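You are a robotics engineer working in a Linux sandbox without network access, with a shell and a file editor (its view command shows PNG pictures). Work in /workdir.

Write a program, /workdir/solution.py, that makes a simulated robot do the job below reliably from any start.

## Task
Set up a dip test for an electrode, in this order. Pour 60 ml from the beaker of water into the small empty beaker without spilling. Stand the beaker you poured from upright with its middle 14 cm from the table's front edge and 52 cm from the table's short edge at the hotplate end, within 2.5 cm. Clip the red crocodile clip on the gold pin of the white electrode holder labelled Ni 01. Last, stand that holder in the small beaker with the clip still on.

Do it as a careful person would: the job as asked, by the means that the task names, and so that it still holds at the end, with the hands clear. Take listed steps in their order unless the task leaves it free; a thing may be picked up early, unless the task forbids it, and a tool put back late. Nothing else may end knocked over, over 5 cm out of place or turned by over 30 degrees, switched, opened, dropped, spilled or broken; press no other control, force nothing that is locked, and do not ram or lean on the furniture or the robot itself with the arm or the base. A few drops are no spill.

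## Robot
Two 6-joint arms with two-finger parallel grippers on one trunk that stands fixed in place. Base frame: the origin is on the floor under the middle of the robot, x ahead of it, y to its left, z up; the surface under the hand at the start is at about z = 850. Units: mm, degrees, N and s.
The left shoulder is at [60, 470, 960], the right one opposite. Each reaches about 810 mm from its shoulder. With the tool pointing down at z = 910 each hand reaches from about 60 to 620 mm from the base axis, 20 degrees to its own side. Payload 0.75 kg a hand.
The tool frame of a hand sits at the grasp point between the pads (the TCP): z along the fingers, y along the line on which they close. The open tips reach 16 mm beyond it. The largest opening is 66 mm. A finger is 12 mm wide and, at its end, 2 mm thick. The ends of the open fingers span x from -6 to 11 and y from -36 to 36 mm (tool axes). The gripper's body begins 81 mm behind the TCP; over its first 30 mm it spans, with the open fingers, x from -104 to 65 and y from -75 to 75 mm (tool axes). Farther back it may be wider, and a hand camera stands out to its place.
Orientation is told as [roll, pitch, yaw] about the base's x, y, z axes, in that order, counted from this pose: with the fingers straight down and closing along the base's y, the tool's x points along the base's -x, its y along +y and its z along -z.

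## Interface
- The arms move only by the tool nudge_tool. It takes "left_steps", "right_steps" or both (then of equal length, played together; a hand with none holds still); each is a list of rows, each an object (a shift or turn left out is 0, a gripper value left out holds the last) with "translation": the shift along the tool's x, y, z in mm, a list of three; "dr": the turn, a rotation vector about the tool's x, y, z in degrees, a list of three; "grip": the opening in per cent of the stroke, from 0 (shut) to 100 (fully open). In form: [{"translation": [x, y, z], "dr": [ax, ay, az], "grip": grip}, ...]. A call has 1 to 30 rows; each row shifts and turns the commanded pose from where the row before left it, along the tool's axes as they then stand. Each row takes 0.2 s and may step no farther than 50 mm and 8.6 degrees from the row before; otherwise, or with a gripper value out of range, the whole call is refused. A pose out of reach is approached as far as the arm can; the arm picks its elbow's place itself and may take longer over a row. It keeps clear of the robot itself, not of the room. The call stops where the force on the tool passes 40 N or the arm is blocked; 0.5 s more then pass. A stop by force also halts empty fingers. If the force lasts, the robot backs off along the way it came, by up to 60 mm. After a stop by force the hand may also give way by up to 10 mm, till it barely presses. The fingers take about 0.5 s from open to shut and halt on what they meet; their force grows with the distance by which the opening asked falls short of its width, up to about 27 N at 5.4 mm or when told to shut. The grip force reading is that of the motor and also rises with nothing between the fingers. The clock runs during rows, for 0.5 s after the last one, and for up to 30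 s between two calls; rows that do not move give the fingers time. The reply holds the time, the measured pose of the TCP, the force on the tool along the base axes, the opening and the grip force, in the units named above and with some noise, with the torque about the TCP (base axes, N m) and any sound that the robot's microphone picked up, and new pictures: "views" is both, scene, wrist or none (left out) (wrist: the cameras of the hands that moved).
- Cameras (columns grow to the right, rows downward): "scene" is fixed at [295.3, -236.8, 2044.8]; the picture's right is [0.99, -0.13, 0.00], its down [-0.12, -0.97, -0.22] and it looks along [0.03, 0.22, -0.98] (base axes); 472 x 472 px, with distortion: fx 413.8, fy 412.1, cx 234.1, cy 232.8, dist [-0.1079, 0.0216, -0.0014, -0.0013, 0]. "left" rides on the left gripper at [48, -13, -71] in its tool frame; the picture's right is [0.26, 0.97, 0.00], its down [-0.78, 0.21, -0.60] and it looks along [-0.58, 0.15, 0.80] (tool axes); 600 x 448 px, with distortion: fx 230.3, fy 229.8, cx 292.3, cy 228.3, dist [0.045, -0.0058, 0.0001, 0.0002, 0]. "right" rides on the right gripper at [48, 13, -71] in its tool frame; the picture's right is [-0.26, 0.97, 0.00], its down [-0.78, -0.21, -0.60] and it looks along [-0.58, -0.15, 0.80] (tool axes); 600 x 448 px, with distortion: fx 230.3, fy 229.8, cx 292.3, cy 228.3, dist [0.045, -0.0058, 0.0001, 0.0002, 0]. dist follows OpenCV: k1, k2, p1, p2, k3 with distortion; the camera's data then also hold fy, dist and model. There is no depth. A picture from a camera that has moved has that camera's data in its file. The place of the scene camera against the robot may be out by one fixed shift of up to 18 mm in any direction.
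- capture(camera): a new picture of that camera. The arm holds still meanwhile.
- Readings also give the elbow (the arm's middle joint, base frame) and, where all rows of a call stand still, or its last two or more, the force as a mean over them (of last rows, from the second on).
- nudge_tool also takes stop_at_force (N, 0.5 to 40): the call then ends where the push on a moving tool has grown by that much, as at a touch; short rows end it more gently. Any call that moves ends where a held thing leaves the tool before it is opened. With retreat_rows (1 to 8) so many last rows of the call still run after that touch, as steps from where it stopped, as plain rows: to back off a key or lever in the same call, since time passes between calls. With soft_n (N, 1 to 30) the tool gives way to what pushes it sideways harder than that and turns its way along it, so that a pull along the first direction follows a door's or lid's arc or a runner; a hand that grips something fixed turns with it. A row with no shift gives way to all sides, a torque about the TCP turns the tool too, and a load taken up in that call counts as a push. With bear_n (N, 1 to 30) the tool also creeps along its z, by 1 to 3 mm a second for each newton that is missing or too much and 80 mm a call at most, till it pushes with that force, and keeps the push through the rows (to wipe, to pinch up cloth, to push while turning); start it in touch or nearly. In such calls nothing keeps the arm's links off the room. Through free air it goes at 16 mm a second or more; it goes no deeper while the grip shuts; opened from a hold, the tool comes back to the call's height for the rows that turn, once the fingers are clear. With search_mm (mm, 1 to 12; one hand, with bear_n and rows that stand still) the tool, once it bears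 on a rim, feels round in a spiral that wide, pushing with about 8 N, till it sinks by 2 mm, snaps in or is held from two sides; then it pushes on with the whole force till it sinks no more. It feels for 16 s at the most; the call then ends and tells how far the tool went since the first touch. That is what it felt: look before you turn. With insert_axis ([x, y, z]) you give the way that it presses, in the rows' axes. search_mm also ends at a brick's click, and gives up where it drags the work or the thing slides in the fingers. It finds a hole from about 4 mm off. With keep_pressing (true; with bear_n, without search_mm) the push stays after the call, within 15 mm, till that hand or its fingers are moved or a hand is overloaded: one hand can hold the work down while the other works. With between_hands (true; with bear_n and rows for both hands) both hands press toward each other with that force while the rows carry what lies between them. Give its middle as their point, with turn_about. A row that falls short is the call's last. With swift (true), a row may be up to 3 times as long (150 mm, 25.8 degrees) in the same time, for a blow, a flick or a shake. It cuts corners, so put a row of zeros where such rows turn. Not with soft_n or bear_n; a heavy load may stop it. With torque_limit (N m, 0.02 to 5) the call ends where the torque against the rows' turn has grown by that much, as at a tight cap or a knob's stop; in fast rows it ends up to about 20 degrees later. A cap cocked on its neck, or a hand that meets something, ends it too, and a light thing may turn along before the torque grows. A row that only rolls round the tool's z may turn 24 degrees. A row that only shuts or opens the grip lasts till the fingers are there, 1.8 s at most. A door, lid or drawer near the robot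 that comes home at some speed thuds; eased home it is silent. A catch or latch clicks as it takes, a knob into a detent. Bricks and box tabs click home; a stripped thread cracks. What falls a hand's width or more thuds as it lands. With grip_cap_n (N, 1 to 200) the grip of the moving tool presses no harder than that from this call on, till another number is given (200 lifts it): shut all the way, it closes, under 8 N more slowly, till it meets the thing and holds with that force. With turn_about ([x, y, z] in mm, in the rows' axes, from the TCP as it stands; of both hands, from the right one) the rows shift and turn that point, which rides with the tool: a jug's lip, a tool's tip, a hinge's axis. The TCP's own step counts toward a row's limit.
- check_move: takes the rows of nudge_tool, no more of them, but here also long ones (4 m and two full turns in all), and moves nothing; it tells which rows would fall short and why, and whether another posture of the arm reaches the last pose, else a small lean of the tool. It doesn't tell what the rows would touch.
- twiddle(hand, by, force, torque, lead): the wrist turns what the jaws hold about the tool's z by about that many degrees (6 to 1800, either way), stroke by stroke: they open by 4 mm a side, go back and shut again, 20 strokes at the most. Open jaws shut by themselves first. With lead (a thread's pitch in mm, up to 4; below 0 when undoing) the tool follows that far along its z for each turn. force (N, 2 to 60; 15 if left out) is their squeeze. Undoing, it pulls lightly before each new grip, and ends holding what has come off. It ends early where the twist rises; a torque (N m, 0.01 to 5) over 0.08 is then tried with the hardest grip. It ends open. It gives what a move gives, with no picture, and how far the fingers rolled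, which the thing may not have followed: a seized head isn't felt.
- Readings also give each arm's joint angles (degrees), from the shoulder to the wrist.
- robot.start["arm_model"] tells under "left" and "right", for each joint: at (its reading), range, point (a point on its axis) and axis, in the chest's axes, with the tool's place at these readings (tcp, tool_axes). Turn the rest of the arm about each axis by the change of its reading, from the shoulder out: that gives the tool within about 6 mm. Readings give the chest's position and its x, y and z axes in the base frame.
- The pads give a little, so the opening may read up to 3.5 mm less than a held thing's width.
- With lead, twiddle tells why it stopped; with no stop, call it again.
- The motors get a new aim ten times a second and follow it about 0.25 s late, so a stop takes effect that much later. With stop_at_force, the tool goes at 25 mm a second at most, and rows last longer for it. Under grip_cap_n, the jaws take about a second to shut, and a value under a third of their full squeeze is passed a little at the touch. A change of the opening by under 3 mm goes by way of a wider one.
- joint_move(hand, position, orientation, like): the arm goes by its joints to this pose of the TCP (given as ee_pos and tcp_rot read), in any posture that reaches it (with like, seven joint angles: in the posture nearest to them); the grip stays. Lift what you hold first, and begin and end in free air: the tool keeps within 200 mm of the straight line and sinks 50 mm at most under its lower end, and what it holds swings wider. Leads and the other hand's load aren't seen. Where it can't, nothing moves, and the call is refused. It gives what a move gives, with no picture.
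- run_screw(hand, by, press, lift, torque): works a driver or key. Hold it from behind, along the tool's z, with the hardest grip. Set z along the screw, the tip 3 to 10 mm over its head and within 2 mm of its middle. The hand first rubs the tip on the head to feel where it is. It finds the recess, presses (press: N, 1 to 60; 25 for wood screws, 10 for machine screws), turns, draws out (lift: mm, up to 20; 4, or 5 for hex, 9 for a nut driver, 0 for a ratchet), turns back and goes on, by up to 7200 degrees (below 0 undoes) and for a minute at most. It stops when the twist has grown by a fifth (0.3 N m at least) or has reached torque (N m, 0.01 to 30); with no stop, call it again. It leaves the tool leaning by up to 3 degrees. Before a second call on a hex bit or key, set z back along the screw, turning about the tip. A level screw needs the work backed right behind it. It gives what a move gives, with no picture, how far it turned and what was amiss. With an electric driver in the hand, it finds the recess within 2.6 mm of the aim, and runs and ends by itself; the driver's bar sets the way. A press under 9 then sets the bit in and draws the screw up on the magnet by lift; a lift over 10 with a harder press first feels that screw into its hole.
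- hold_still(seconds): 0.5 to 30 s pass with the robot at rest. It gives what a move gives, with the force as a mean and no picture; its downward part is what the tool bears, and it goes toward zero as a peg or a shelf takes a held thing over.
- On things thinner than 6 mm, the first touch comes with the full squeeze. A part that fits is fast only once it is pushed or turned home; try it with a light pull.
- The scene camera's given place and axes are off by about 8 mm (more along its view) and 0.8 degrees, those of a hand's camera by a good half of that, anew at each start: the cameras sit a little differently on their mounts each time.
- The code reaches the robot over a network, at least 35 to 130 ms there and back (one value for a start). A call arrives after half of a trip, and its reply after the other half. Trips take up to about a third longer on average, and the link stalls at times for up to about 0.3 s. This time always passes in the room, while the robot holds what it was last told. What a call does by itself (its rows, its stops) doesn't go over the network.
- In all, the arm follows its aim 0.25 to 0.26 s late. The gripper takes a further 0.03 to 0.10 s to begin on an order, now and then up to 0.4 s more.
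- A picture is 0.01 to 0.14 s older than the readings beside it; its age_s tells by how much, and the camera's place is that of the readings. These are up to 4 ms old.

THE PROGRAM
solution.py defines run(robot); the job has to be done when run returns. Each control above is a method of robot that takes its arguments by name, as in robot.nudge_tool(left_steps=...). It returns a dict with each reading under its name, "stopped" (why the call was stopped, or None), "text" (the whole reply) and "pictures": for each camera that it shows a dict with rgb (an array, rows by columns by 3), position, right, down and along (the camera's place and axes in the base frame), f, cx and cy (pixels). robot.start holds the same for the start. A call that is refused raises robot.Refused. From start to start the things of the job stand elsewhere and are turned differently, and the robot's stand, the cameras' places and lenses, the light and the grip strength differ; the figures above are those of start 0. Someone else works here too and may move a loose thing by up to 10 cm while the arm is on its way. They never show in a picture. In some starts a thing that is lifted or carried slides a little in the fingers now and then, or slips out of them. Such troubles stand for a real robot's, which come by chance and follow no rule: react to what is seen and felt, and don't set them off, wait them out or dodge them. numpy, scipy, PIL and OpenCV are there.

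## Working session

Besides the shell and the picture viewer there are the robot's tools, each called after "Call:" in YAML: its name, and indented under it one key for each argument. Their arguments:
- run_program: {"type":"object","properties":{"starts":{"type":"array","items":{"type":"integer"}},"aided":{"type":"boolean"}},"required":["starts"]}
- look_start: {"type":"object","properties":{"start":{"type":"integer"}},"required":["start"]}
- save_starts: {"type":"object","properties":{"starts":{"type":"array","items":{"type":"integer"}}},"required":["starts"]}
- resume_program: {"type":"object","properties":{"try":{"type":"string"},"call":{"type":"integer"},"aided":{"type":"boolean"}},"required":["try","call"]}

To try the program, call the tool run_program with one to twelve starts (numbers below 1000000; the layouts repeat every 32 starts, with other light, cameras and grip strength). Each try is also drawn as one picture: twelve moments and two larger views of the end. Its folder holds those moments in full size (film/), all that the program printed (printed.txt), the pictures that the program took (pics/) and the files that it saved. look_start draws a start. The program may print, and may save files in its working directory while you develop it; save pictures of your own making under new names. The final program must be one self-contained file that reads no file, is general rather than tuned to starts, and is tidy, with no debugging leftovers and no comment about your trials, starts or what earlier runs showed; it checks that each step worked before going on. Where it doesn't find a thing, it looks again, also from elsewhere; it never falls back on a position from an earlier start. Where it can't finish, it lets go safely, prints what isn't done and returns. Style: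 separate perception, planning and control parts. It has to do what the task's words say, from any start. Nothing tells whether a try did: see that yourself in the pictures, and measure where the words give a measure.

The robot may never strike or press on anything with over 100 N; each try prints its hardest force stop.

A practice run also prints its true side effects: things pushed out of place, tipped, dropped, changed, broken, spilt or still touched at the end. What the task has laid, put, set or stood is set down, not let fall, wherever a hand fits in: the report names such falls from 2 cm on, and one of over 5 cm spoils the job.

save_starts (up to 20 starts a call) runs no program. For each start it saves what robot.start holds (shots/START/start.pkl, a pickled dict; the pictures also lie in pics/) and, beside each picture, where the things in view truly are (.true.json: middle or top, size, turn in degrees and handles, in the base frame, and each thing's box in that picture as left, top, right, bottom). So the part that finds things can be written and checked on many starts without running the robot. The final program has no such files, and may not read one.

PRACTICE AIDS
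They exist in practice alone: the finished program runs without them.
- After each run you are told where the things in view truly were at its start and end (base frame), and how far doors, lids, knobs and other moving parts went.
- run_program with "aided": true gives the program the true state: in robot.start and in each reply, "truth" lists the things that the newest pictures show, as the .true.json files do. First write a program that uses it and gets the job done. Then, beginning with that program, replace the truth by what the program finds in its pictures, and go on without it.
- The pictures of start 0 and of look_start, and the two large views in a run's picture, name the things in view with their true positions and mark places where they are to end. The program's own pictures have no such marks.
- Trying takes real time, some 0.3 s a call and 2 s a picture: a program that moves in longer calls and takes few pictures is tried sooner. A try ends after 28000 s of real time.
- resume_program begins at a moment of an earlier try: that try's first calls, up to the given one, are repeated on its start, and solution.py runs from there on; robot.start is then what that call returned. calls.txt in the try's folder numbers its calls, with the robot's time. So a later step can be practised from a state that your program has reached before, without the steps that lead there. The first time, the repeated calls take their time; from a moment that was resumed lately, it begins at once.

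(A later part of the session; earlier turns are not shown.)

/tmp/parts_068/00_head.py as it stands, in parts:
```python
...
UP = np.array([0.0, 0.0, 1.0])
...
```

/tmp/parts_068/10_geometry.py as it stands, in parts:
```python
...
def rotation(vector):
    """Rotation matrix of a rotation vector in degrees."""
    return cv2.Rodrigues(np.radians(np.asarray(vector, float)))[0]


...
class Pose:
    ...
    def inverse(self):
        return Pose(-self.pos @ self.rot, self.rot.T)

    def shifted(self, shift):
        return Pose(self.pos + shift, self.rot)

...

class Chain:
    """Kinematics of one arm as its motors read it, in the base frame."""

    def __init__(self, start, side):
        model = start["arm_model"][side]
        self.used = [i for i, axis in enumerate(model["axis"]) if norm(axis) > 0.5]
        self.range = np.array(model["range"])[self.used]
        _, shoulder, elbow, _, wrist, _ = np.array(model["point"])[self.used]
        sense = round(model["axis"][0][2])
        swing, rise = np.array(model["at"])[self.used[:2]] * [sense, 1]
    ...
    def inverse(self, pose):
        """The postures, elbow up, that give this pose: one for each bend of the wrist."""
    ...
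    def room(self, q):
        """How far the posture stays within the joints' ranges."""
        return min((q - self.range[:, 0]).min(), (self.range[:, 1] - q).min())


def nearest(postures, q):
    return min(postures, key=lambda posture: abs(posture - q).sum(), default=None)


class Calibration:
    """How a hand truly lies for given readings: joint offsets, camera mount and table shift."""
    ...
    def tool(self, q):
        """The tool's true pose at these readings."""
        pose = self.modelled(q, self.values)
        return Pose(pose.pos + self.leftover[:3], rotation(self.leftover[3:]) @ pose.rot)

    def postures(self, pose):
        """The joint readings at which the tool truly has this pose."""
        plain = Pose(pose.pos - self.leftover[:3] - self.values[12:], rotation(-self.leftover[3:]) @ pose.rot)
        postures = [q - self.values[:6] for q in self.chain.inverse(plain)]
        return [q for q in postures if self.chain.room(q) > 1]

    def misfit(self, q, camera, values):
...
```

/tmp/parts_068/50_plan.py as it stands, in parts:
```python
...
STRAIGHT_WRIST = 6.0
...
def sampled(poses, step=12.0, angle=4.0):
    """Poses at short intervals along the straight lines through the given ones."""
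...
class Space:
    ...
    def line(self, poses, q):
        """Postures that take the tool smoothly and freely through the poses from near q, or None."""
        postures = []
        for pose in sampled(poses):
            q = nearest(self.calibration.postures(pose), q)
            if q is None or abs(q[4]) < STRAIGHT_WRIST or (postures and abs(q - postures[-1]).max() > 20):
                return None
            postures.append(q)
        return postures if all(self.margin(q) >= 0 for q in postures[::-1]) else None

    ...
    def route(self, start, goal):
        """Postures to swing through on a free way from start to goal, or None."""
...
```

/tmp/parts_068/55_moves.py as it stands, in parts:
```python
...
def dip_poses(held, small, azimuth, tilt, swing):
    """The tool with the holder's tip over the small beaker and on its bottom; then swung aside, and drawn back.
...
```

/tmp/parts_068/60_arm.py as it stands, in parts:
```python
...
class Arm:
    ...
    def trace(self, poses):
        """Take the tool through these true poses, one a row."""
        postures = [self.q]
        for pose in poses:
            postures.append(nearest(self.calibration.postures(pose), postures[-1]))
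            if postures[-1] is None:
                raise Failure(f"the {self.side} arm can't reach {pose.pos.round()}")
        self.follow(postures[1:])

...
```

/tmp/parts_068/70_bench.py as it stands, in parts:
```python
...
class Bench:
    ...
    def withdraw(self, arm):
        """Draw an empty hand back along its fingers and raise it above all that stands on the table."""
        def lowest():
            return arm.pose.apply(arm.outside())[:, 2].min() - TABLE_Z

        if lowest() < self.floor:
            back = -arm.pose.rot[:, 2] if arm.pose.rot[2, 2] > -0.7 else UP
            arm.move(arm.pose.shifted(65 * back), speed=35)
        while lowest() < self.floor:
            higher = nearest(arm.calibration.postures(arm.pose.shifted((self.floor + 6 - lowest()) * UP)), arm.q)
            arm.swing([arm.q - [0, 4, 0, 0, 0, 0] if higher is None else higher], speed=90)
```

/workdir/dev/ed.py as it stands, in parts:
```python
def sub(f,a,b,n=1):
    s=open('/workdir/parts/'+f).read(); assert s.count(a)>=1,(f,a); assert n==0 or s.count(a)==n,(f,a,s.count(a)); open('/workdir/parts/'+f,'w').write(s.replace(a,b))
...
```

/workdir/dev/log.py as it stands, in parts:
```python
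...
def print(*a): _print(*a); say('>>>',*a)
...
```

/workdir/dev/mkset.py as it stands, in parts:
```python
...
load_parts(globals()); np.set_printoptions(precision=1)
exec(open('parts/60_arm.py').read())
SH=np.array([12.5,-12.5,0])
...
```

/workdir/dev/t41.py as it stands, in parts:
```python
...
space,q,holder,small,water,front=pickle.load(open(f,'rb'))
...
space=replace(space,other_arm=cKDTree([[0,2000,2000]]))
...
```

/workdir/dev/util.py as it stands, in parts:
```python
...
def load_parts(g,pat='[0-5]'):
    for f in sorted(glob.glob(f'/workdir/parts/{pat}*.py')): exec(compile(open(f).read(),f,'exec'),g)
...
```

```bash
cd /workdir && cat > /tmp/t.py <<'E'
import sys,pickle; sys.path.insert(0,'/workdir/dev')
from util import *
load_parts(globals(),'[0-9]')
d=pickle.load(open('/workdir/shots/0/start.pkl','rb'))
c=Chain(d,'left'); cal=Calibration(c,Pose(np.zeros(3),np.eye(3)))
q=np.array([42.5,12.4,134.2,-157.8,35.8,174.0]); p=cal.tool(q)
for dz in (4,-4,-20,-36):
    pose=p.shifted(dz*UP)
    print(dz,np.round(c.inverse(pose)[0],1),'->',np.round(cal.posture_near(pose,q) if hasattr(cal,'posture_near') else nearest(cal.postures(pose),q),1))
E
echo before; python /tmp/t.py; python - <<'E'
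import sys; sys.path.insert(0,'dev')
from ed import sub
sub('10_geometry.py','''    def postures(self, pose):
        """The joint readings at which the tool truly has this pose."""
        plain = Pose(pose.pos - self.leftover[:3] - self.values[12:], rotation(-self.leftover[3:]) @ pose.rot)
        postures = [q - self.values[:6] for q in self.chain.inverse(plain)]
        return [q for q in postures if self.chain.room(q) > 1]
''','''    def postures(self, pose, room=JOINT_ROOM):
        """The joint readings at which the tool truly has this pose and the joints have this much room left."""
        plain = Pose(pose.pos - self.leftover[:3] - self.values[12:], rotation(-self.leftover[3:]) @ pose.rot)
        postures = [q - self.values[:6] for q in self.chain.inverse(plain)]
        return [q for q in postures if self.chain.room(q) > room]

    def posture_near(self, pose, q):
        """The readings for a pose that follow on q without a flip of the wrist, or None. A joint stops short of its end."""
        near = nearest(self.postures(pose, room=-3.0), q)
        if near is None or abs(near - q).max() > 90:
            return None
        return np.clip(near, *(self.chain.range + [2, -2]).T)
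''')
sub('10_geometry.py','class Chain:\n','JOINT_ROOM = 4.0\n\n\nclass Chain:\n')
sub('50_plan.py','''            q = nearest(self.calibration.postures(pose), q)
            if q is None or abs(q[4]) < STRAIGHT_WRIST or (postures and abs(q - postures[-1]).max() > 20):
                return None
''','''            q = self.calibration.posture_near(pose, q)
            if q is None or abs(q[4]) < STRAIGHT_WRIST or (postures and abs(q - postures[-1]).max() > 20):
                return None
''')
sub('50_plan.py','''        postures = []
        for pose in sampled(poses):
''','''        chain, postures = self.calibration.chain, []
        least = min(JOINT_ROOM, chain.room(q) - 0.5)
        for pose in sampled(poses):
''')
sub('50_plan.py','''            if q is None or abs(q[4]) < STRAIGHT_WRIST or (postures and abs(q - postures[-1]).max() > 20):
                return None
''','''            if q is None or chain.room(q) < least or abs(q[4]) < STRAIGHT_WRIST:
                return None
            if postures and abs(q - postures[-1]).max() > 20:
                return None
''')
sub('60_arm.py','postures.append(nearest(self.calibration.postures(pose), postures[-1]))','postures.append(self.calibration.posture_near(pose, postures[-1]))')
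sub('70_bench.py','higher = nearest(arm.calibration.postures(arm.pose.shifted((self.floor + 6 - lowest()) * UP)), arm.q)','higher = arm.calibration.posture_near(arm.pose.shifted((self.floor + 6 - lowest()) * UP), arm.q)')
E
echo after; python /tmp/t.py; grep -n "nearest(" parts/*.py; sed -n 84,94p parts/10_geometry.py; grep -n "plan_\|\] touched\|grasped" runs/072_start272/log.txt | head
```

```text
before
4 [  42.5   11.7  134.1 -157.4   35.   173.4] -> [  42.5   11.7  134.1 -157.4   35.   173.4]
-4 [  42.5   13.1  134.3 -158.2   36.6  174.5] -> [ 42.5  13.1 134.3  21.8 -36.6  -5.5]
-20 [  42.5   16.2  134.5 -159.7   39.6  176.4] -> [ 42.5  16.2 134.5  20.3 -39.6  -3.6]
-36 [  42.5   19.4  134.5 -161.    42.6  178.1] -> [ 42.5  19.4 134.5  19.  -42.6  -1.9]
after
4 [  42.5   11.7  134.1 -157.4   35.   173.4] -> [  42.5   11.7  134.1 -157.4   35.   173. ]
-4 [  42.5   13.1  134.3 -158.2   36.6  174.5] -> [  42.5   13.1  134.3 -158.2   36.6  173. ]
-20 [  42.5   16.2  134.5 -159.7   39.6  176.4] -> [  42.5   16.2  134.5 -159.7   39.6  173. ]
parts/10_geometry.py:142:def nearest(postures, q):
parts/10_geometry.py:177:        near = nearest(self.postures(pose, room=-3.0), q)
parts/55_moves.py:356:                stops += [nearest(space.calibration.postures(pose), stops[-1]) for pose in dip_poses(held, small, *angles)]
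parts/60_arm.py:169:                self.aim = nearest(self.chain.inverse(self.command), self.q)
parts/70_bench.py:34:        goal, space = nearest(postures, np.array([0, 0, 90, 0, 90, 0])), self.space(arm)

def whole_steps(shift):
    """The step of the hole lattice that is nearest to a shift."""
    return np.append(np.round(np.asarray(shift)[:2] / HOLE_PITCH) * HOLE_PITCH, 0.0)


JOINT_ROOM = 4.0


class Chain:
    """Kinematics of one arm as its motors read it, in the base frame."""
20:[37] plan_pour 0.7s [('dir', 0, 'hold', np.float64(38.0), -30)]
25:[52] grasped beaker of water 59.2 [34.5  0.4 19.7]
28:[57] plan_pour_from_hand 0.0s [('dir', 0, 'hold', np.float64(38.0), -30)]
57:[128] grasped red clip 21.1 [-21.2   6.2  28.5]
73:[170] grasped electrode holder 12.8 [ 3.8 -0.9 11.9]
74:[171] plan_dip 0.1s []Traceback (most recent call last):
  File "/tmp/t.py", line 9, in <module>
    print(dz,np.round(c.inverse(pose)[0],1),'->',np.round(cal.posture_near(pose,q) if hasattr(cal,'posture_near') else nearest(cal.postures(pose),q),1))
                                                 ~~~~~~~~^^^^^^^^^^^^^^^^^^^^^^^^^^^^^^^^^^^^^^^^^^^^^^^^^^^^^^^^^^^^^^^^^^^^^^^^^^^^^^^^^^^^^^^^^^^^^^
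    return _wrapfunc(a, 'round', decimals=decimals, out=out)
    return _wrapit(obj, method, *args, **kwds)
    result = getattr(arr, method)(*args, **kwds)
TypeError: unsupported operand type(s) for *: 'NoneType' and 'float'
```

```bash
cd /workdir && ls && grep -n "postures\|posture_near\|JOINT_ROOM" parts/*.py && cat build.sh
```

```text
__pycache__
build.sh
dev
old
parts
pics
runs
shots
solution.py
start0
view
parts/10_geometry.py:90:JOINT_ROOM = 4.0
parts/10_geometry.py:123:        """The postures, elbow up, that give this pose: one for each bend of the wrist."""
parts/10_geometry.py:142:def nearest(postures, q):
parts/10_geometry.py:143:    return min(postures, key=lambda posture: abs(posture - q).sum(), default=None)
parts/10_geometry.py:169:    def postures(self, pose, room=JOINT_ROOM):
parts/10_geometry.py:172:        postures = [q - self.values[:6] for q in self.chain.inverse(plain)]
parts/10_geometry.py:173:        return [q for q in postures if self.chain.room(q) > room]
parts/10_geometry.py:175:    def posture_near(self, pose, q):
parts/10_geometry.py:177:        near = nearest(self.postures(pose, room=-3.0), q)
parts/50_plan.py:71:        chain, postures = self.calibration.chain, []
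parts/50_plan.py:72:        least = min(JOINT_ROOM, chain.room(q) - 0.5)
parts/50_plan.py:74:            q = self.calibration.posture_near(pose, q)
parts/50_plan.py:77:            if postures and abs(q - postures[-1]).max() > 20:
parts/50_plan.py:79:            postures.append(q)
parts/50_plan.py:80:        return postures if all(self.margin(q) >= 0 for q in postures[::-1]) else None
parts/50_plan.py:83:        """The strain of the easiest postures for these poses, added up; infinite out of reach."""
parts/50_plan.py:84:        return sum(min((strain(self.calibration.chain, q) for q in self.calibration.postures(pose)), default=math.inf)
parts/50_plan.py:90:        goals = sorted(self.calibration.postures(pose), key=lambda q: strain(chain, q) + abs(q - start).max() / 200)
parts/50_plan.py:123:                    for q in self.calibration.postures(Pose(camera - rot @ (mount.pos * [1, 0, 1]), rot)):
parts/55_moves.py:47:    """Free routes to the approach of a hold, each with the postures from there until the beaker is lifted."""
parts/55_moves.py:52:        postures = beside.line([*approach, grasp.shifted(CARRY_HEIGHT * UP)], route[-1])
parts/55_moves.py:53:        if postures:
parts/55_moves.py:54:            yield route, postures
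parts/55_moves.py:154:    """The best way to pick the beaker up and pour in the other hand's sight: the route, the pour and its postures, or None."""
parts/55_moves.py:166:            postures = way and taking + way[0] + way[1]
parts/55_moves.py:167:            if way and can_watch(postures):
parts/55_moves.py:168:                return route, pour, postures
parts/55_moves.py:173:    """The planned pour, or the best one if that no longer fits, and the postures that lead to its start; or None."""
parts/55_moves.py:194:    """A way to stand the held beaker at the first place that has room: its postures, the place and the spout."""
parts/55_moves.py:347:    With it come the hand's lean, its azimuth at the beaker and the postures that the arm will pass."""
parts/55_moves.py:356:                stops += [nearest(space.calibration.postures(pose), stops[-1]) for pose in dip_poses(held, small, *angles)]
parts/60_arm.py:110:    def aims_for(self, postures):
parts/60_arm.py:111:        """Joint aims that drag the joints through these postures, and which way each joint last went."""
parts/60_arm.py:114:        for q in postures:
parts/60_arm.py:159:    def follow(self, postures):
parts/60_arm.py:160:        """Take the arm through these postures, one a row. Poses don't settle a straight wrist's joints, so there it jumps."""
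parts/60_arm.py:161:        aims, pushed = self.aims_for(postures)
parts/60_arm.py:174:        postures = [self.q]
parts/60_arm.py:176:            postures.append(self.calibration.posture_near(pose, postures[-1]))
parts/60_arm.py:177:            if postures[-1] is None:
parts/60_arm.py:179:        self.follow(postures[1:])
parts/60_arm.py:196:    def swing(self, postures, speed=220.0, turn_speed=40.0):
parts/60_arm.py:197:        """Go by the joints through these postures."""
parts/60_arm.py:198:        stops = [self.q, *postures]
parts/70_bench.py:23:    def space(self, arm, opening=None, other_postures=None):
parts/70_bench.py:26:        points = [arm_points(other.calibration, q, other.outside()) for q in other_postures or [other.q]]
parts/70_bench.py:33:        postures = arm.calibration.postures(Pose(at_height((x, y), height), tool_rotation(azimuth, lean)))
parts/70_bench.py:34:        goal, space = nearest(postures, np.array([0, 0, 90, 0, 90, 0])), self.space(arm)
parts/70_bench.py:149:    def way_to_watch(self, arm, other_postures=None, side=90.0):
parts/70_bench.py:151:        space = replace(self.space(arm, other_postures=other_postures), apart=42.0)
parts/70_bench.py:157:    def watch(self, arm, other_postures=None, side=90.0):
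parts/70_bench.py:158:        return self.look_from(arm, self.way_to_watch(arm, other_postures, side))
parts/70_bench.py:193:            higher = arm.calibration.posture_near(arm.pose.shifted((self.floor + 6 - lowest()) * UP), arm.q)
parts/75_water.py:30:    def can_watch(self, postures):
parts/75_water.py:31:        return self.bench.way_to_watch(self.watcher, postures) is not None
parts/75_water.py:51:        route, pour, postures = required(plan, "pour")
parts/75_water.py:52:        self.pick_up(route, pour.held, postures)
parts/75_water.py:73:        self.pick_up(route, held, [q for pose in poses for q in self.arm.calibration.postures(pose)])
parts/75_water.py:76:    def pick_up(self, route, held, postures):
parts/75_water.py:77:        """Take the beaker from the side and lift it a little, with the other hand clear of the postures to come.
parts/75_water.py:84:            self.bench.check_small(self.bench.watch(self.watcher, postures))
parts/77_electrode.py:136:        route, lean, azimuth, postures = required(plan, "take the holder to the small beaker")
parts/77_electrode.py:138:        bench.watch(self.watcher, postures, azimuth + 60)
#!/bin/bash
cd /workdir
if [ "$1" = final ]; then cat parts/*.py > solution.py; else cat parts/*.py dev/dev_common.py dev/log.py $@ > solution.py; fi
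python -m py_compile solution.py && wc -l solution.py
```

```bash
cd /workdir && diff -r /tmp/parts_068 parts
```

```text
diff -r /tmp/parts_068/10_geometry.py parts/10_geometry.py
89a90,92
> JOINT_ROOM = 4.0
> 
> 
166,167c169,170
<     def postures(self, pose):
<         """The joint readings at which the tool truly has this pose."""
---
>     def postures(self, pose, room=JOINT_ROOM):
>         """The joint readings at which the tool truly has this pose and the joints have this much room left."""
170c173,180
<         return [q for q in postures if self.chain.room(q) > 1]
---
>         return [q for q in postures if self.chain.room(q) > room]
> 
>     def posture_near(self, pose, q):
>         """The readings for a pose that follow on q without a flip of the wrist, or None. A joint stops short of its end."""
>         near = nearest(self.postures(pose, room=-3.0), q)
>         if near is None or abs(near - q).max() > 90:
>             return None
>         return np.clip(near, *(self.chain.range + [2, -2]).T)
diff -r /tmp/parts_068/50_plan.py parts/50_plan.py
71c71,72
<         postures = []
---
>         chain, postures = self.calibration.chain, []
>         least = min(JOINT_ROOM, chain.room(q) - 0.5)
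73,74c74,77
<             q = nearest(self.calibration.postures(pose), q)
<             if q is None or abs(q[4]) < STRAIGHT_WRIST or (postures and abs(q - postures[-1]).max() > 20):
---
>             q = self.calibration.posture_near(pose, q)
>             if q is None or chain.room(q) < least or abs(q[4]) < STRAIGHT_WRIST:
>                 return None
>             if postures and abs(q - postures[-1]).max() > 20:
diff -r /tmp/parts_068/60_arm.py parts/60_arm.py
176c176
<             postures.append(nearest(self.calibration.postures(pose), postures[-1]))
---
>             postures.append(self.calibration.posture_near(pose, postures[-1]))
diff -r /tmp/parts_068/70_bench.py parts/70_bench.py
193c193
<             higher = nearest(arm.calibration.postures(arm.pose.shifted((self.floor + 6 - lowest()) * UP)), arm.q)
---
>             higher = arm.calibration.posture_near(arm.pose.shifted((self.floor + 6 - lowest()) * UP), arm.q)
```

```bash
cd /workdir && sed -n 325,375p parts/55_moves.py && sed -n 60,135p parts/50_plan.py && sed -n 85,185p parts/10_geometry.py
```

```text
    load = np.vstack([HOLDER.surface(), CLIP.surface() + [CLIPPED, 0, 0]])
    return replace(space, hand=np.vstack([hand_points(15), held.apply(load)]), floor=20.0, gap=10.0)


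def plan_dip(space, q, held, small):
    """A way from the lifted holder to the small beaker: the route to its rim and the angles of the dip, or None."""
    def cost(azimuth, tilt, swing):
        awkward = abs(azimuth - 85) / 40 + (16 - tilt) / 6 + (25 - swing) / 20
        return space.strain(*dip_poses(held, small, azimuth, tilt, swing)) + awkward

    beside = replace(touching(space, 4.0), hand=hand_points(HOLDER_OPENING))
    for _, angles in cheapest((cost(*angles), angles) for angles in product(range(10, 161, 15), (16, 8, 0), (25, 12, 0))):
        poses = dip_poses(held, small, *angles)
        for route in with_holder(space, held).ways_to(q, poses[0]):
            if beside.line(poses, route[-1]):
                return route, angles
    return None


def plan_holder(space, start, holder, small):
    """A route to the holder from which the hand can stand it in the small beaker, or None.

    With it come the hand's lean, its azimuth at the beaker and the postures that the arm will pass."""
    for lean in (33, 24, 15):
        grasp = holder_grasp(holder, lean)
        held = grasp.inverse() @ holder
        for route, low in top_pickups(space, start, grasp, HOLDER_OPENING):
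            dip = plan_dip(space, route[-1], held, small)
            if dip:
                carry, angles = dip
                stops = [low, route[-1], *carry]
                stops += [nearest(space.calibration.postures(pose), stops[-1]) for pose in dip_poses(held, small, *angles)]
                return route, lean, angles[0], [q for a, b in zip(stops, stops[1:]) for q in np.linspace(a, b, 4)]
    return None


def laying_pose(space, q, held, grasp):
    """Where to lay the lifted holder down: as near to its grasp as there is room."""
    space, start = touching(with_holder(space, held), 3.0), space.calibration.tool(q)
    places = [grasp.shifted(distance * heading(angle)) for distance in (0, 40, 80) for angle in (-90, -135, 180, 0)]
    return next((down for down in places if space.line([start, down.shifted(HOVER * UP), down], q)), grasp)


def plan_room(space, start, holder, clip, small, suits):
    """A way to draw and turn the lying holder to a place that suits: the route, the grasp and its end, or None."""
    middle = holder.apply([30, 0, 0])
    away, askew = azimuth_of(middle - small.foot), azimuth_of(holder.rot[:, 0])
    grasps = [top_grasp(holder, along, lean, turn, roll=roll) for roll in (0, 12, -12, 21, -21)
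              for along in (30, 0, 60) for lean in (0, 15, -15, 30, -30) for turn in (0, 180)]
    pickups = [(grasp, *pickup) for grasp in grasps if space.strain(grasp.shifted(HOVER * UP)) < math.inf
               for pickup in top_pickups(space, start, grasp, HOLDER_OPENING)]
    def margin(self, q):
        """By how much the arm keeps its distances at these joint readings."""
        points = arm_points(self.calibration, q, self.hand)
        height = points[:, 2] - TABLE_Z
        return min(height.min() - self.floor,
                   np.maximum(self.back - points[:, 0], height - EQUIPMENT_HEIGHT).min(),
                   self.other_arm.query(points, distance_upper_bound=80)[0].min() - self.apart,
                   *[beaker.distance(points) - self.gap for beaker in self.beakers])

    def line(self, poses, q):
        """Postures that take the tool smoothly and freely through the poses from near q, or None."""
        chain, postures = self.calibration.chain, []
        least = min(JOINT_ROOM, chain.room(q) - 0.5)
        for pose in sampled(poses):
            q = self.calibration.posture_near(pose, q)
            if q is None or chain.room(q) < least or abs(q[4]) < STRAIGHT_WRIST:
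                return None
            if postures and abs(q - postures[-1]).max() > 20:
                return None
            postures.append(q)
        return postures if all(self.margin(q) >= 0 for q in postures[::-1]) else None

    def strain(self, *poses):
        """The strain of the easiest postures for these poses, added up; infinite out of reach."""
        return sum(min((strain(self.calibration.chain, q) for q in self.calibration.postures(pose)), default=math.inf)
                   for pose in poses)

    def ways_to(self, start, pose):
        """The free routes to each posture for a pose."""
        chain = self.calibration.chain
        goals = sorted(self.calibration.postures(pose), key=lambda q: strain(chain, q) + abs(q - start).max() / 200)
        return filter(None, (self.route(start, q) for q in goals if self.margin(q) >= 0))

    def route(self, start, goal):
        """Postures to swing through on a free way from start to goal, or None."""
        least = min(0.0, self.margin(start) - 1)

        def free(a, b):
            return all(self.margin(q) >= least for q in np.linspace(a, b, 2 + int(abs((b - a) * [2, 2, 2, 1, 1, 1]).max() / 4)))

        for lift, fold in ((0, 0), (7, 0), (15, 0), (25, 0), (25, 25), (45, 35)):
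            way = [start, *[q + [0, -lift, fold, 0, 0, 0] for q in (start, goal) if lift], goal]
            if all(self.calibration.chain.room(q) > 0 for q in way[1:]) and all(map(free, way, way[1:])):
                return way[1:]
        return None

    def hides(self, camera, target):
        """Whether the other arm stands in the cone from the camera to a ball around the target, up to its share `sight`."""
        shares = np.linspace(0.1, self.sight, 12)
        return bool((self.other_arm.query(camera + shares[:, None] * (target - camera))[0] < 10 + 30 * shares).any())

    def viewpoint(self, start, target, distances, slant, side):
        """A route to a posture whose camera sees the target from about this far off the vertical and this side, or None."""
        mount = self.calibration.mount()
        options = []
        for azimuth in range(-180, 180, 15):
            for lean in range(-80, 51, 10):
                rot = tool_rotation(azimuth, lean)
                back = -rot @ rotation([0, -17, 0]) @ UP
                cost = abs(math.degrees(math.acos(back[2])) - slant) / 10
                cost += 0.0 if side is None else abs(wrap(azimuth_of(back) - side)) / 50
                for rank, distance in enumerate(distances):
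                    camera = target + distance * back
                    for q in self.calibration.postures(Pose(camera - rot @ (mount.pos * [1, 0, 1]), rot)):
                        effort = abs(q - start).max() / 120 + strain(self.calibration.chain, q)
                        options.append((cost + 0.7 * rank + effort, camera, q))
        for _, camera, q in sorted(options, key=lambda option: option[0]):
            if self.margin(q) >= 0 and not self.hides(camera, target):
                way = self.route(start, q)
                if way:
                    return way
        return None
def whole_steps(shift):
    """The step of the hole lattice that is nearest to a shift."""
    return np.append(np.round(np.asarray(shift)[:2] / HOLE_PITCH) * HOLE_PITCH, 0.0)


JOINT_ROOM = 4.0


class Chain:
    """Kinematics of one arm as its motors read it, in the base frame."""

    def __init__(self, start, side):
        model = start["arm_model"][side]
        self.used = [i for i, axis in enumerate(model["axis"]) if norm(axis) > 0.5]
        self.range = np.array(model["range"])[self.used]
        _, shoulder, elbow, _, wrist, _ = np.array(model["point"])[self.used]
        sense = round(model["axis"][0][2])
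        swing, rise = np.array(model["at"])[self.used[:2]] * [sense, 1]
        self.upper = rotation([0, -rise, 0]) @ rotation([0, 0, -swing]) @ (elbow - shoulder) * [1, 0, 1]
        self.forearm, self.hand = norm(wrist - elbow), norm(model["tcp"] - wrist)
        self.shoulder = shoulder + start["chest position"]
        self.senses = np.array([sense, 1, 1, sense, 1, sense])

    def links(self, q):
        """The tool's pose, and a point and the axis of each joint."""
        axes = np.eye(3)[[2, 1, 1, 2, 1, 2]] * self.senses[:, None]
        points = np.array([0 * UP, 0 * UP, self.upper, self.forearm * UP, 0 * UP, 0 * UP])
        rot, point = np.eye(3), self.shoulder
        for i, angle in enumerate(q):
            turn = rotation(axes[i] * angle)
            point = points[i] = point + rot @ points[i]
            axes[i], rot = rot @ axes[i], rot @ turn
        return Pose(point + self.hand * rot[:, 2], rot), points, axes

    def forward(self, q):
        return self.links(q)[0]

    def inverse(self, pose):
        """The postures, elbow up, that give this pose: one for each bend of the wrist."""
        wrist = pose.pos - self.hand * pose.rot[:, 2] - self.shoulder
        span, upper = norm(wrist), norm(self.upper)
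        if not 60 < span < upper + self.forearm:
            return []
        line = math.degrees(math.acos(wrist[2] / span))
        below = math.degrees(math.acos((span ** 2 + upper ** 2 - self.forearm ** 2) / (2 * span * upper)))
        beyond = math.degrees(math.acos((span ** 2 + self.forearm ** 2 - upper ** 2) / (2 * span * self.forearm)))
        swing, rise = azimuth_of(wrist), line - below - azimuth_of(self.upper[::-2])
        rest = rotation([0, -line - beyond, 0]) @ rotation([0, 0, -swing]) @ pose.rot
        bend = math.degrees(math.acos(np.clip(rest[2, 2], -1, 1)))
        return [self.senses * [swing, rise, line + beyond - rise, azimuth_of(way * rest[:, 2]),
                               way * bend, azimuth_of(way * rest[2] * [-1, 1, 1])] for way in (1, -1)]

    def room(self, q):
        """How far the posture stays within the joints' ranges."""
        return min((q - self.range[:, 0]).min(), (self.range[:, 1] - q).min())


def nearest(postures, q):
    return min(postures, key=lambda posture: abs(posture - q).sum(), default=None)


class Calibration:
    """How a hand truly lies for given readings: joint offsets, camera mount and table shift."""

    SPREAD = np.array([0.7, 0.5, 0.6, 2.2, 1.4, 2.6, 5, 5, 5, 0.3, 0.3, 0.3, 6, 6, 4])

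    def __init__(self, chain, mount):
        self.chain, self.nominal_mount = chain, mount
        self.values, self.expected, self.spread = np.zeros(15), np.zeros(15), self.SPREAD.copy()
        self.sightings = []
        self.base_shift, self.leftover = np.zeros(3), np.zeros(6)

    def mount(self, values=None):
        values = self.values if values is None else values
        return Pose(self.nominal_mount.pos + values[6:9], rotation(values[9:12]) @ self.nominal_mount.rot)

    def modelled(self, q, values):
        return self.chain.forward(q + values[:6]).shifted(values[12:])

    def tool(self, q):
        """The tool's true pose at these readings."""
        pose = self.modelled(q, self.values)
        return Pose(pose.pos + self.leftover[:3], rotation(self.leftover[3:]) @ pose.rot)

    def postures(self, pose, room=JOINT_ROOM):
        """The joint readings at which the tool truly has this pose and the joints have this much room left."""
        plain = Pose(pose.pos - self.leftover[:3] - self.values[12:], rotation(-self.leftover[3:]) @ pose.rot)
        postures = [q - self.values[:6] for q in self.chain.inverse(plain)]
        return [q for q in postures if self.chain.room(q) > room]

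    def posture_near(self, pose, q):
        """The readings for a pose that follow on q without a flip of the wrist, or None. A joint stops short of its end."""
        near = nearest(self.postures(pose, room=-3.0), q)
        if near is None or abs(near - q).max() > 90:
            return None
        return np.clip(near, *(self.chain.range + [2, -2]).T)

    def misfit(self, q, camera, values):
        seen, modelled = camera @ self.mount(values).inverse(), self.modelled(q, values)
        return np.concatenate([seen.pos - modelled.pos, rotation_vector(seen.rot @ modelled.rot.T)])
```

```bash
cd /workdir && cat parts/60_arm.py && cat /tmp/t.py
```

```text
# ================================================================== control

class Stopped(Failure):
    """The robot ended a move early."""


class Hidden(Failure):
    """A hand has no place from which to see something."""


class Arm:
    """One arm: moves its tool along true poses, making up for the joints' play and sag."""

    ROW_TIME = 0.2
    PLAY = np.array([[-0.25, 0.25], [0.2, 2.3], [-0.1, 0.8], [-0.35, 0.35], [-0.35, 0.4], [-0.3, 0.3]])

    def __init__(self, robot, side):
        self.robot, self.side = robot, side
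        self.chain = Chain(robot.start, side)
        self.take(robot.start)
        self.first_snapshot = self.q, View(robot.start["pictures"][side])
        self.calibration = Calibration(self.chain, self.reading.inverse() @ self.first_snapshot[1].pose)
        self.play = self.PLAY.copy()
        self.command = self.aim = None
        self.load = self.held = self.widths = None
        self.heard = ""

    # ---- readings

    def order(self, control, **arguments):
        """Call one of the robot's controls and take in its readings."""
        try:
            self.take(control(**arguments))
        except self.robot.Refused as refusal:
            raise Failure(f"the robot refused an order for its {self.side} arm ({refusal})") from refusal

    def take(self, reply):
        self.reply = reply
        self.reading = Pose(np.array(reply[self.side + "_ee_pos"]), from_rpy(reply[self.side + "_tcp_rot"]))
        self.q = self.joints_behind(self.reading)
        self.opening = reply[self.side + "_grip_width"]

    def joints_behind(self, reading):
        """The joint readings, refined by the finer reading of the tool's pose."""
        told = np.array(self.reply[self.side + "_joint angles"])[self.chain.used]
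        tool, points, axes = self.chain.links(told)
        jac = np.vstack([np.radians(np.cross(axes, tool.pos - points)).T, 2 * axes.T, np.eye(6)])
        miss = np.concatenate([reading.pos - tool.pos, 2 * rotation_vector(reading.rot @ tool.rot.T), np.zeros(6)])
        return told + np.linalg.lstsq(jac, miss, rcond=None)[0]

    @property
    def pose(self):
        return self.calibration.tool(self.q)

    def outside(self, opening=None):
        """Points on the hand and on what it carries, in the tool frame."""
        hand = hand_points(self.opening if opening is None else opening)
        return hand if self.load is None else np.vstack([hand, self.held.apply(self.load.surface())])

    def snapshot(self):
        """The joint readings and a picture of the hand's camera."""
        return self.q, View(self.robot.capture(camera=self.side)["pictures"][self.side])

    def calibrate(self, snapshots):
        """Calibrate from pictures of the table taken with open fingers. Returns those that could be placed."""
        nominal = self.calibration.nominal_mount
        shift = camera_shift_on_mount([view for _, view in snapshots], nominal)
        sightings, views = [], []
        for q, view in snapshots:
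            view.pose = view.pose.shifted(self.chain.forward(q).rot @ shift)
            view.free = clear_of_fingers(view, nominal.shifted(shift), STROKE)
            camera, view.holes = pose_over_lattice(view)
            if camera is not None:
                sightings.append((q, camera))
                views.append(view)
        if len(views) < 3:
            raise Failure(f"the {self.side} camera doesn't show the table's holes")
        for view, camera in zip(views, self.calibration.begin(shift, sightings)):
            view.pose = camera
        return views

    def look(self):
        """A picture of the hand's camera, placed truly in the table frame; it also corrects the tool's pose."""
        _, view = self.snapshot()
        view.pose = self.pose @ self.calibration.mount()
        view.free = clear_of_fingers(view, self.calibration.mount(), self.opening)
        camera, view.holes = pose_over_lattice(view)
        if camera is not None:
            view.pose = camera
            self.calibration.add(self.q, camera, lasting=self.load is None)
        return view

    # ---- motion

    def jump(self, aim):
        """Command a posture near the present one by its joints."""
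        like = np.zeros(7)
        like[self.chain.used] = aim
        command = self.chain.forward(aim)
        self.order(self.robot.joint_move, hand=self.side, position=command.pos.tolist(),
                   orientation=to_rpy(command.rot).tolist(), like=like.tolist())
        self.command, self.aim = command, aim

    def take_command(self):
        """Command the posture that the arm has, so that later rows start from a known pose."""
        self.jump(self.q - self.play.mean(1))

    def aims_for(self, postures):
        """Joint aims that drag the joints through these postures, and which way each joint last went."""
        held, aim, pushed = self.q, self.aim, np.zeros(6)
        aims = []
        for q in postures:
            way = np.sign(q - held) * (abs(q - held) > [0.03, 0.04, 0.05, 0.12, 0.12, 0.2])
            aim = np.where(way > 0, q - self.play[:, 0], np.where(way < 0, q - self.play[:, 1], aim))
            held, pushed = np.where(way != 0, q, held), np.where(way != 0, way, pushed)
            aims.append(aim)
        return aims, pushed

    def learn_play(self, pushed):
        """Move the ends of each joint's dead band toward the lag that it now shows."""
        lag = self.q - self.aim
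        if abs(lag - self.play.mean(1)).max() > 4:
            return
        for joint, (low, high) in enumerate(self.play):
            if lag[joint] < low - 0.3 or lag[joint] > high + 0.3:
                self.play[joint] += 0.6 * (lag[joint] - np.clip(lag[joint], low, high))
            if pushed[joint]:
                end = 0 if pushed[joint] > 0 else 1
                self.play[joint, end] += 0.5 * (lag[joint] - self.play[joint, end])
        self.play.sort(axis=1)

    def send(self, commands, grip=None):
        """Play these commanded poses, one a row."""
        rows = []
        for command in commands:
            distance, angle = self.command.gap(command)
            count = max(1, math.ceil(distance / 48), math.ceil(angle / 8.4))
            start = self.command
            for index in range(count):
                step = start.toward(command, (index + 1) / count)
                change = self.command.inverse() @ step
                rows.append({"translation": change.pos.tolist(), "dr": rotation_vector(change.rot).tolist()})
                self.command = step
        if grip is not None:
            rows[0]["grip"] = float(np.clip(100 * grip / STROKE, 0, 100))
        for first in range(0, len(rows), 30):
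            self.order(self.robot.nudge_tool, **{self.side + "_steps": rows[first:first + 30]})
            self.heard += str(self.reply.get("heard") or "")
            reason = self.reply["stopped"] or ("out of reach" in self.reply["text"] and "short of its aim")
            if reason:
                if "now the measured one" in reason:
                    self.command, self.aim = self.reading, self.q
                else:
                    self.take_command()
                raise Stopped(f"the {self.side} arm was {reason}")

    def follow(self, postures):
        """Take the arm through these postures, one a row. Poses don't settle a straight wrist's joints, so there it jumps."""
        aims, pushed = self.aims_for(postures)
        for straight, steps in groupby(zip([self.aim, *aims], aims), lambda step: step[0][4] * step[1][4] < STRAIGHT_WRIST ** 2):
            stretch = [aim for _, aim in steps]
            if straight:
                for aim in reversed(stretch[::-4]):
                    self.jump(aim)
            else:
                self.send([self.chain.forward(aim) for aim in stretch])
                self.aim = nearest(self.chain.inverse(self.command), self.q)
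        self.learn_play(pushed)

    def trace(self, poses):
        """Take the tool through these true poses, one a row."""
        postures = [self.q]
        for pose in poses:
            postures.append(self.calibration.posture_near(pose, postures[-1]))
            if postures[-1] is None:
                raise Failure(f"the {self.side} arm can't reach {pose.pos.round()}")
        self.follow(postures[1:])

    def paced(self, durations):
        """For each row, the leg of the way and how far along it, starting and ending gently."""
        times = np.cumsum([0, *np.maximum(durations, 1e-3)])
        count = math.ceil(1.3 * times[-1] / self.ROW_TIME)
        shares = np.arange(1, count + 1) / count
        places = np.interp((shares - 0.3 * np.sin(2 * np.pi * shares) / (2 * np.pi)) * times[-1], times, np.arange(len(times)))
        legs = np.minimum(places.astype(int), len(durations) - 1)
        return zip(legs, places - legs)

    def move(self, *poses, speed=120.0, turn_speed=30.0):
        """Go in straight lines through these poses."""
        stops = [self.pose, *poses]
        durations = [max(distance / speed, angle / turn_speed) for distance, angle in map(Pose.gap, stops, stops[1:])]
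        self.trace([stops[leg].toward(stops[leg + 1], share) for leg, share in self.paced(durations)])

    def swing(self, postures, speed=220.0, turn_speed=40.0):
        """Go by the joints through these postures."""
        stops = [self.q, *postures]
        durations = []
        for start, end in zip(stops, stops[1:]):
            poses = [self.chain.forward(q) for q in np.linspace(start, end, 6)]
            distance, angle = 5 * np.max(list(map(Pose.gap, poses, poses[1:])), axis=0)
            durations.append(max(distance / speed, angle / turn_speed, abs(end - start).max() / 60))
        self.follow([stops[leg] + share * (stops[leg + 1] - stops[leg]) for leg, share in self.paced(durations)])

    def settle(self, pose, within=1.0, angle=1.0, tries=6):
        """Correct the tool's pose until it is this near."""
        for _ in range(tries):
            distance, turn = self.pose.gap(pose)
            if distance < within and turn < angle:
                break
            self.trace([pose])

    def touch_down(self, depth):
        """Go straight down in short steps until the tool no longer follows, by this depth at most; then ease off."""
        start, play = self.pose, self.play.copy()
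        for down in np.arange(4.0, depth, 4.0):
            before = self.pose.pos[2]
            self.trace([start.shifted(-down * UP)])
            self.play = play.copy()
            if before - self.pose.pos[2] < 1.0 and self.pose.pos[2] - start.pos[2] + down > 5.5:
                break
        self.aim = self.q - self.play.mean(1)
        self.send([self.chain.forward(self.aim)])

    def wait(self, seconds):
        self.order(self.robot.hold_still, seconds=seconds)

    def grip(self, opening):
        self.send([self.command], grip=opening)

    def grasp(self, kind, pose, widths):
        """Shut the fingers on a thing at this pose and check by their opening that they have it."""
        opening = self.opening
        self.grip(0)
        self.grip(0)
        if not widths[0] < self.opening < widths[1]:
            self.release(opening)
            raise Failure(f"the {self.side} hand missed the {kind.name}")
        self.load, self.held, self.widths = kind, self.pose.inverse() @ pose, widths

    def holds(self):
        return self.load is not None and self.widths[0] < self.opening < self.widths[1]

    def release(self, *openings):
        self.load = self.held = None
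        for opening in openings:
            self.grip(opening)
        self.grip(openings[-1])
import sys,pickle; sys.path.insert(0,'/workdir/dev')
from util import *
load_parts(globals(),'[0-9]')
d=pickle.load(open('/workdir/shots/0/start.pkl','rb'))
c=Chain(d,'left'); cal=Calibration(c,Pose(np.zeros(3),np.eye(3)))
q=np.array([42.5,12.4,134.2,-157.8,35.8,174.0]); p=cal.tool(q)
for dz in (4,-4,-20,-36):
    pose=p.shifted(dz*UP)
    print(dz,np.round(c.inverse(pose)[0],1),'->',np.round(cal.posture_near(pose,q) if hasattr(cal,'posture_near') else nearest(cal.postures(pose),q),1))
```

```bash
cd /workdir && python - <<'E'
import sys; sys.path.insert(0,'dev')
from ed import sub
sub('55_moves.py','''                stops = [low, route[-1], *carry]
                stops += [nearest(space.calibration.postures(pose), stops[-1]) for pose in dip_poses(held, small, *angles)]
''','''                dipping = [nearest(space.calibration.postures(pose, room=0.0), carry[-1]) for pose in dip_poses(held, small, *angles)]
                stops = [low, route[-1], *carry, *dipping]
''')
sub('10_geometry.py','self.postures(pose, room=-3.0)','self.postures(pose, room=-4.5)')
E
python dev/lint.py; python /tmp/t.py; awk 'length>130' parts/*.py | head; for s in 241 238 243; do timeout 280 python dev/t41.py 058_start$s 2>&1 | tail -12; done
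```

```text
unused local keep ok
unused local _surveyed r
unused local _refit reach
unused __matmul__ 98
unused __getattr__ 2293
unused VARIANT 2375
unused ok 2307
longest [(328, 2368), (294, 2360), (244, 2308), (243, 2345), (186, 2347), (179, 2357)] over120 52
4 [  42.5   11.7  134.1 -157.4   35.   173.4] -> [  42.5   11.7  134.1 -157.4   35.   173. ]
-4 [  42.5   13.1  134.3 -158.2   36.6  174.5] -> [  42.5   13.1  134.3 -158.2   36.6  173. ]
-20 [  42.5   16.2  134.5 -159.7   39.6  176.4] -> [  42.5   16.2  134.5 -159.7   39.6  173. ]
-36 [  42.5   19.4  134.5 -161.    42.6  178.1] -> [  42.5   19.4  134.5 -161.    42.6  173. ]
                dipping = [nearest(space.calibration.postures(pose, room=0.0), carry[-1]) for pose in dip_poses(held, small, *angles)]
[455.9 -20.8 850. ] [396.7 139.2 850. ] [ 422.6 -126.3  857.5] 253.0
 -50 --                 0.1s || 33 (85, 16, 25)    0.1s || 33 (85, 16, 25)    0.1s || 33 (85, 16, 25)    0.1s ||                         || 33 (55, 16, 25)    0.2s || 33 (55, 16, 12)    0.2s
 -20 --                 0.1s || 33 (85, 16, 25)    0.1s || 33 (85, 16, 25)    0.1s || 33 (85, 16, 25)    0.1s ||                         ||                         || 33 (40, 16, 0)     0.5s
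  20 --                 0.1s || 33 (85, 16, 25)    0.1s || 33 (85, 16, 25)    0.1s || 33 (85, 16, 25)    0.1s ||                         ||                         || --                 3.7s
  60 33 (85, 16, 25)    0.1s || 33 (85, 16, 25)    0.1s || 33 (85, 16, 25)    0.1s || 33 (85, 16, 25)    0.1s ||                         || 24 (85, 8, 0)      3.1s || --                 1.1s
 100 33 (85, 16, 25)    0.1s || 33 (85, 16, 25)    0.1s || 33 (85, 16, 25)    0.1s || 33 (85, 16, 25)    0.1s || 33 (85, 16, 12)    0.1s || --                 3.3s || --                 0.2s
 150 33 (85, 16, 25)    0.1s || 33 (85, 16, 25)    0.1s || 33 (85, 16, 25)    0.1s || 33 (85, 16, 25)    0.1s || 33 (70, 16, 0)     0.1s || --                 0.4s || --                 0.2s
[394.9  85.3 850. ] [343.7 187.7 850. ] [370.8 -77.7 857.5] 203.0
 -50 --                 0.1s || 33 (85, 16, 25)    0.1s || 33 (85, 16, 25)    0.1s || 33 (85, 16, 25)    0.1s ||                         || 33 (55, 16, 12)    0.2s || 33 (55, 16, 0)     0.2s
 -20 --                 0.1s || 33 (85, 16, 25)    0.1s || 33 (85, 16, 25)    0.1s || 33 (85, 16, 25)    0.1s ||                         ||                         || --                 2.8s
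  20 --                 0.1s || 33 (85, 16, 25)    0.1s || 33 (85, 16, 25)    0.1s || 33 (85, 16, 25)    0.1s ||                         ||                         || --                 1.5s
  60 33 (85, 16, 25)    0.1s || 33 (85, 16, 25)    0.1s || 33 (85, 16, 25)    0.1s || 33 (85, 16, 25)    0.1s ||                         || --                 5.5s || --                 0.5s
 100 33 (85, 16, 25)    0.1s || 33 (85, 16, 25)    0.1s || 33 (85, 16, 25)    0.1s || 33 (85, 16, 25)    0.1s || 33 (85, 16, 12)    0.1s || 24 (85, 16, 0)     1.2s || --                 0.2s
 150 33 (85, 16, 25)    0.1s || 33 (85, 16, 25)    0.1s || 33 (85, 16, 25)    0.1s || 33 (85, 16, 25)    0.1s || 33 (70, 16, 0)     0.1s || 24 (70, 16, 0)     0.2s || --                 0.2s
[408.9   6.3 850. ] [421.9 162.8 850. ] [ 447.8 -103.6  857.5] 278.0
 -50 --                 0.1s || 33 (85, 16, 25)    0.1s || 33 (85, 16, 25)    0.1s || 33 (85, 16, 25)    0.1s ||                         || 33 (55, 16, 12)    0.1s || --                 0.3s
 -20 --                 0.1s || 33 (85, 16, 25)    0.1s || 33 (85, 16, 25)    0.1s || 33 (85, 16, 25)    0.1s ||                         ||                         || --                 0.2s
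  20 --                 0.1s || 33 (85, 16, 25)    0.1s || 33 (85, 16, 25)    0.1s || 33 (85, 16, 25)    0.1s ||                         ||                         || --                 0.2s
  60 33 (85, 16, 25)    0.1s || 33 (85, 16, 25)    0.1s || 33 (85, 16, 25)    0.1s || 33 (85, 16, 25)    0.1s ||                         || --                 0.2s || --                 0.2s
 100 33 (85, 16, 25)    0.1s || 33 (85, 16, 25)    0.1s || 33 (85, 16, 25)    0.1s || 33 (70, 16, 0)     0.1s || 33 (70, 16, 0)     0.2s || --                 0.2s || --                 0.2s
 150 33 (85, 16, 25)    0.1s || 33 (70, 16, 12)    0.1s || 33 (70, 16, 12)    0.1s || 33 (40, 16, 12)    0.1s || --                 0.2s || --                 0.2s || --                 0.2s
```

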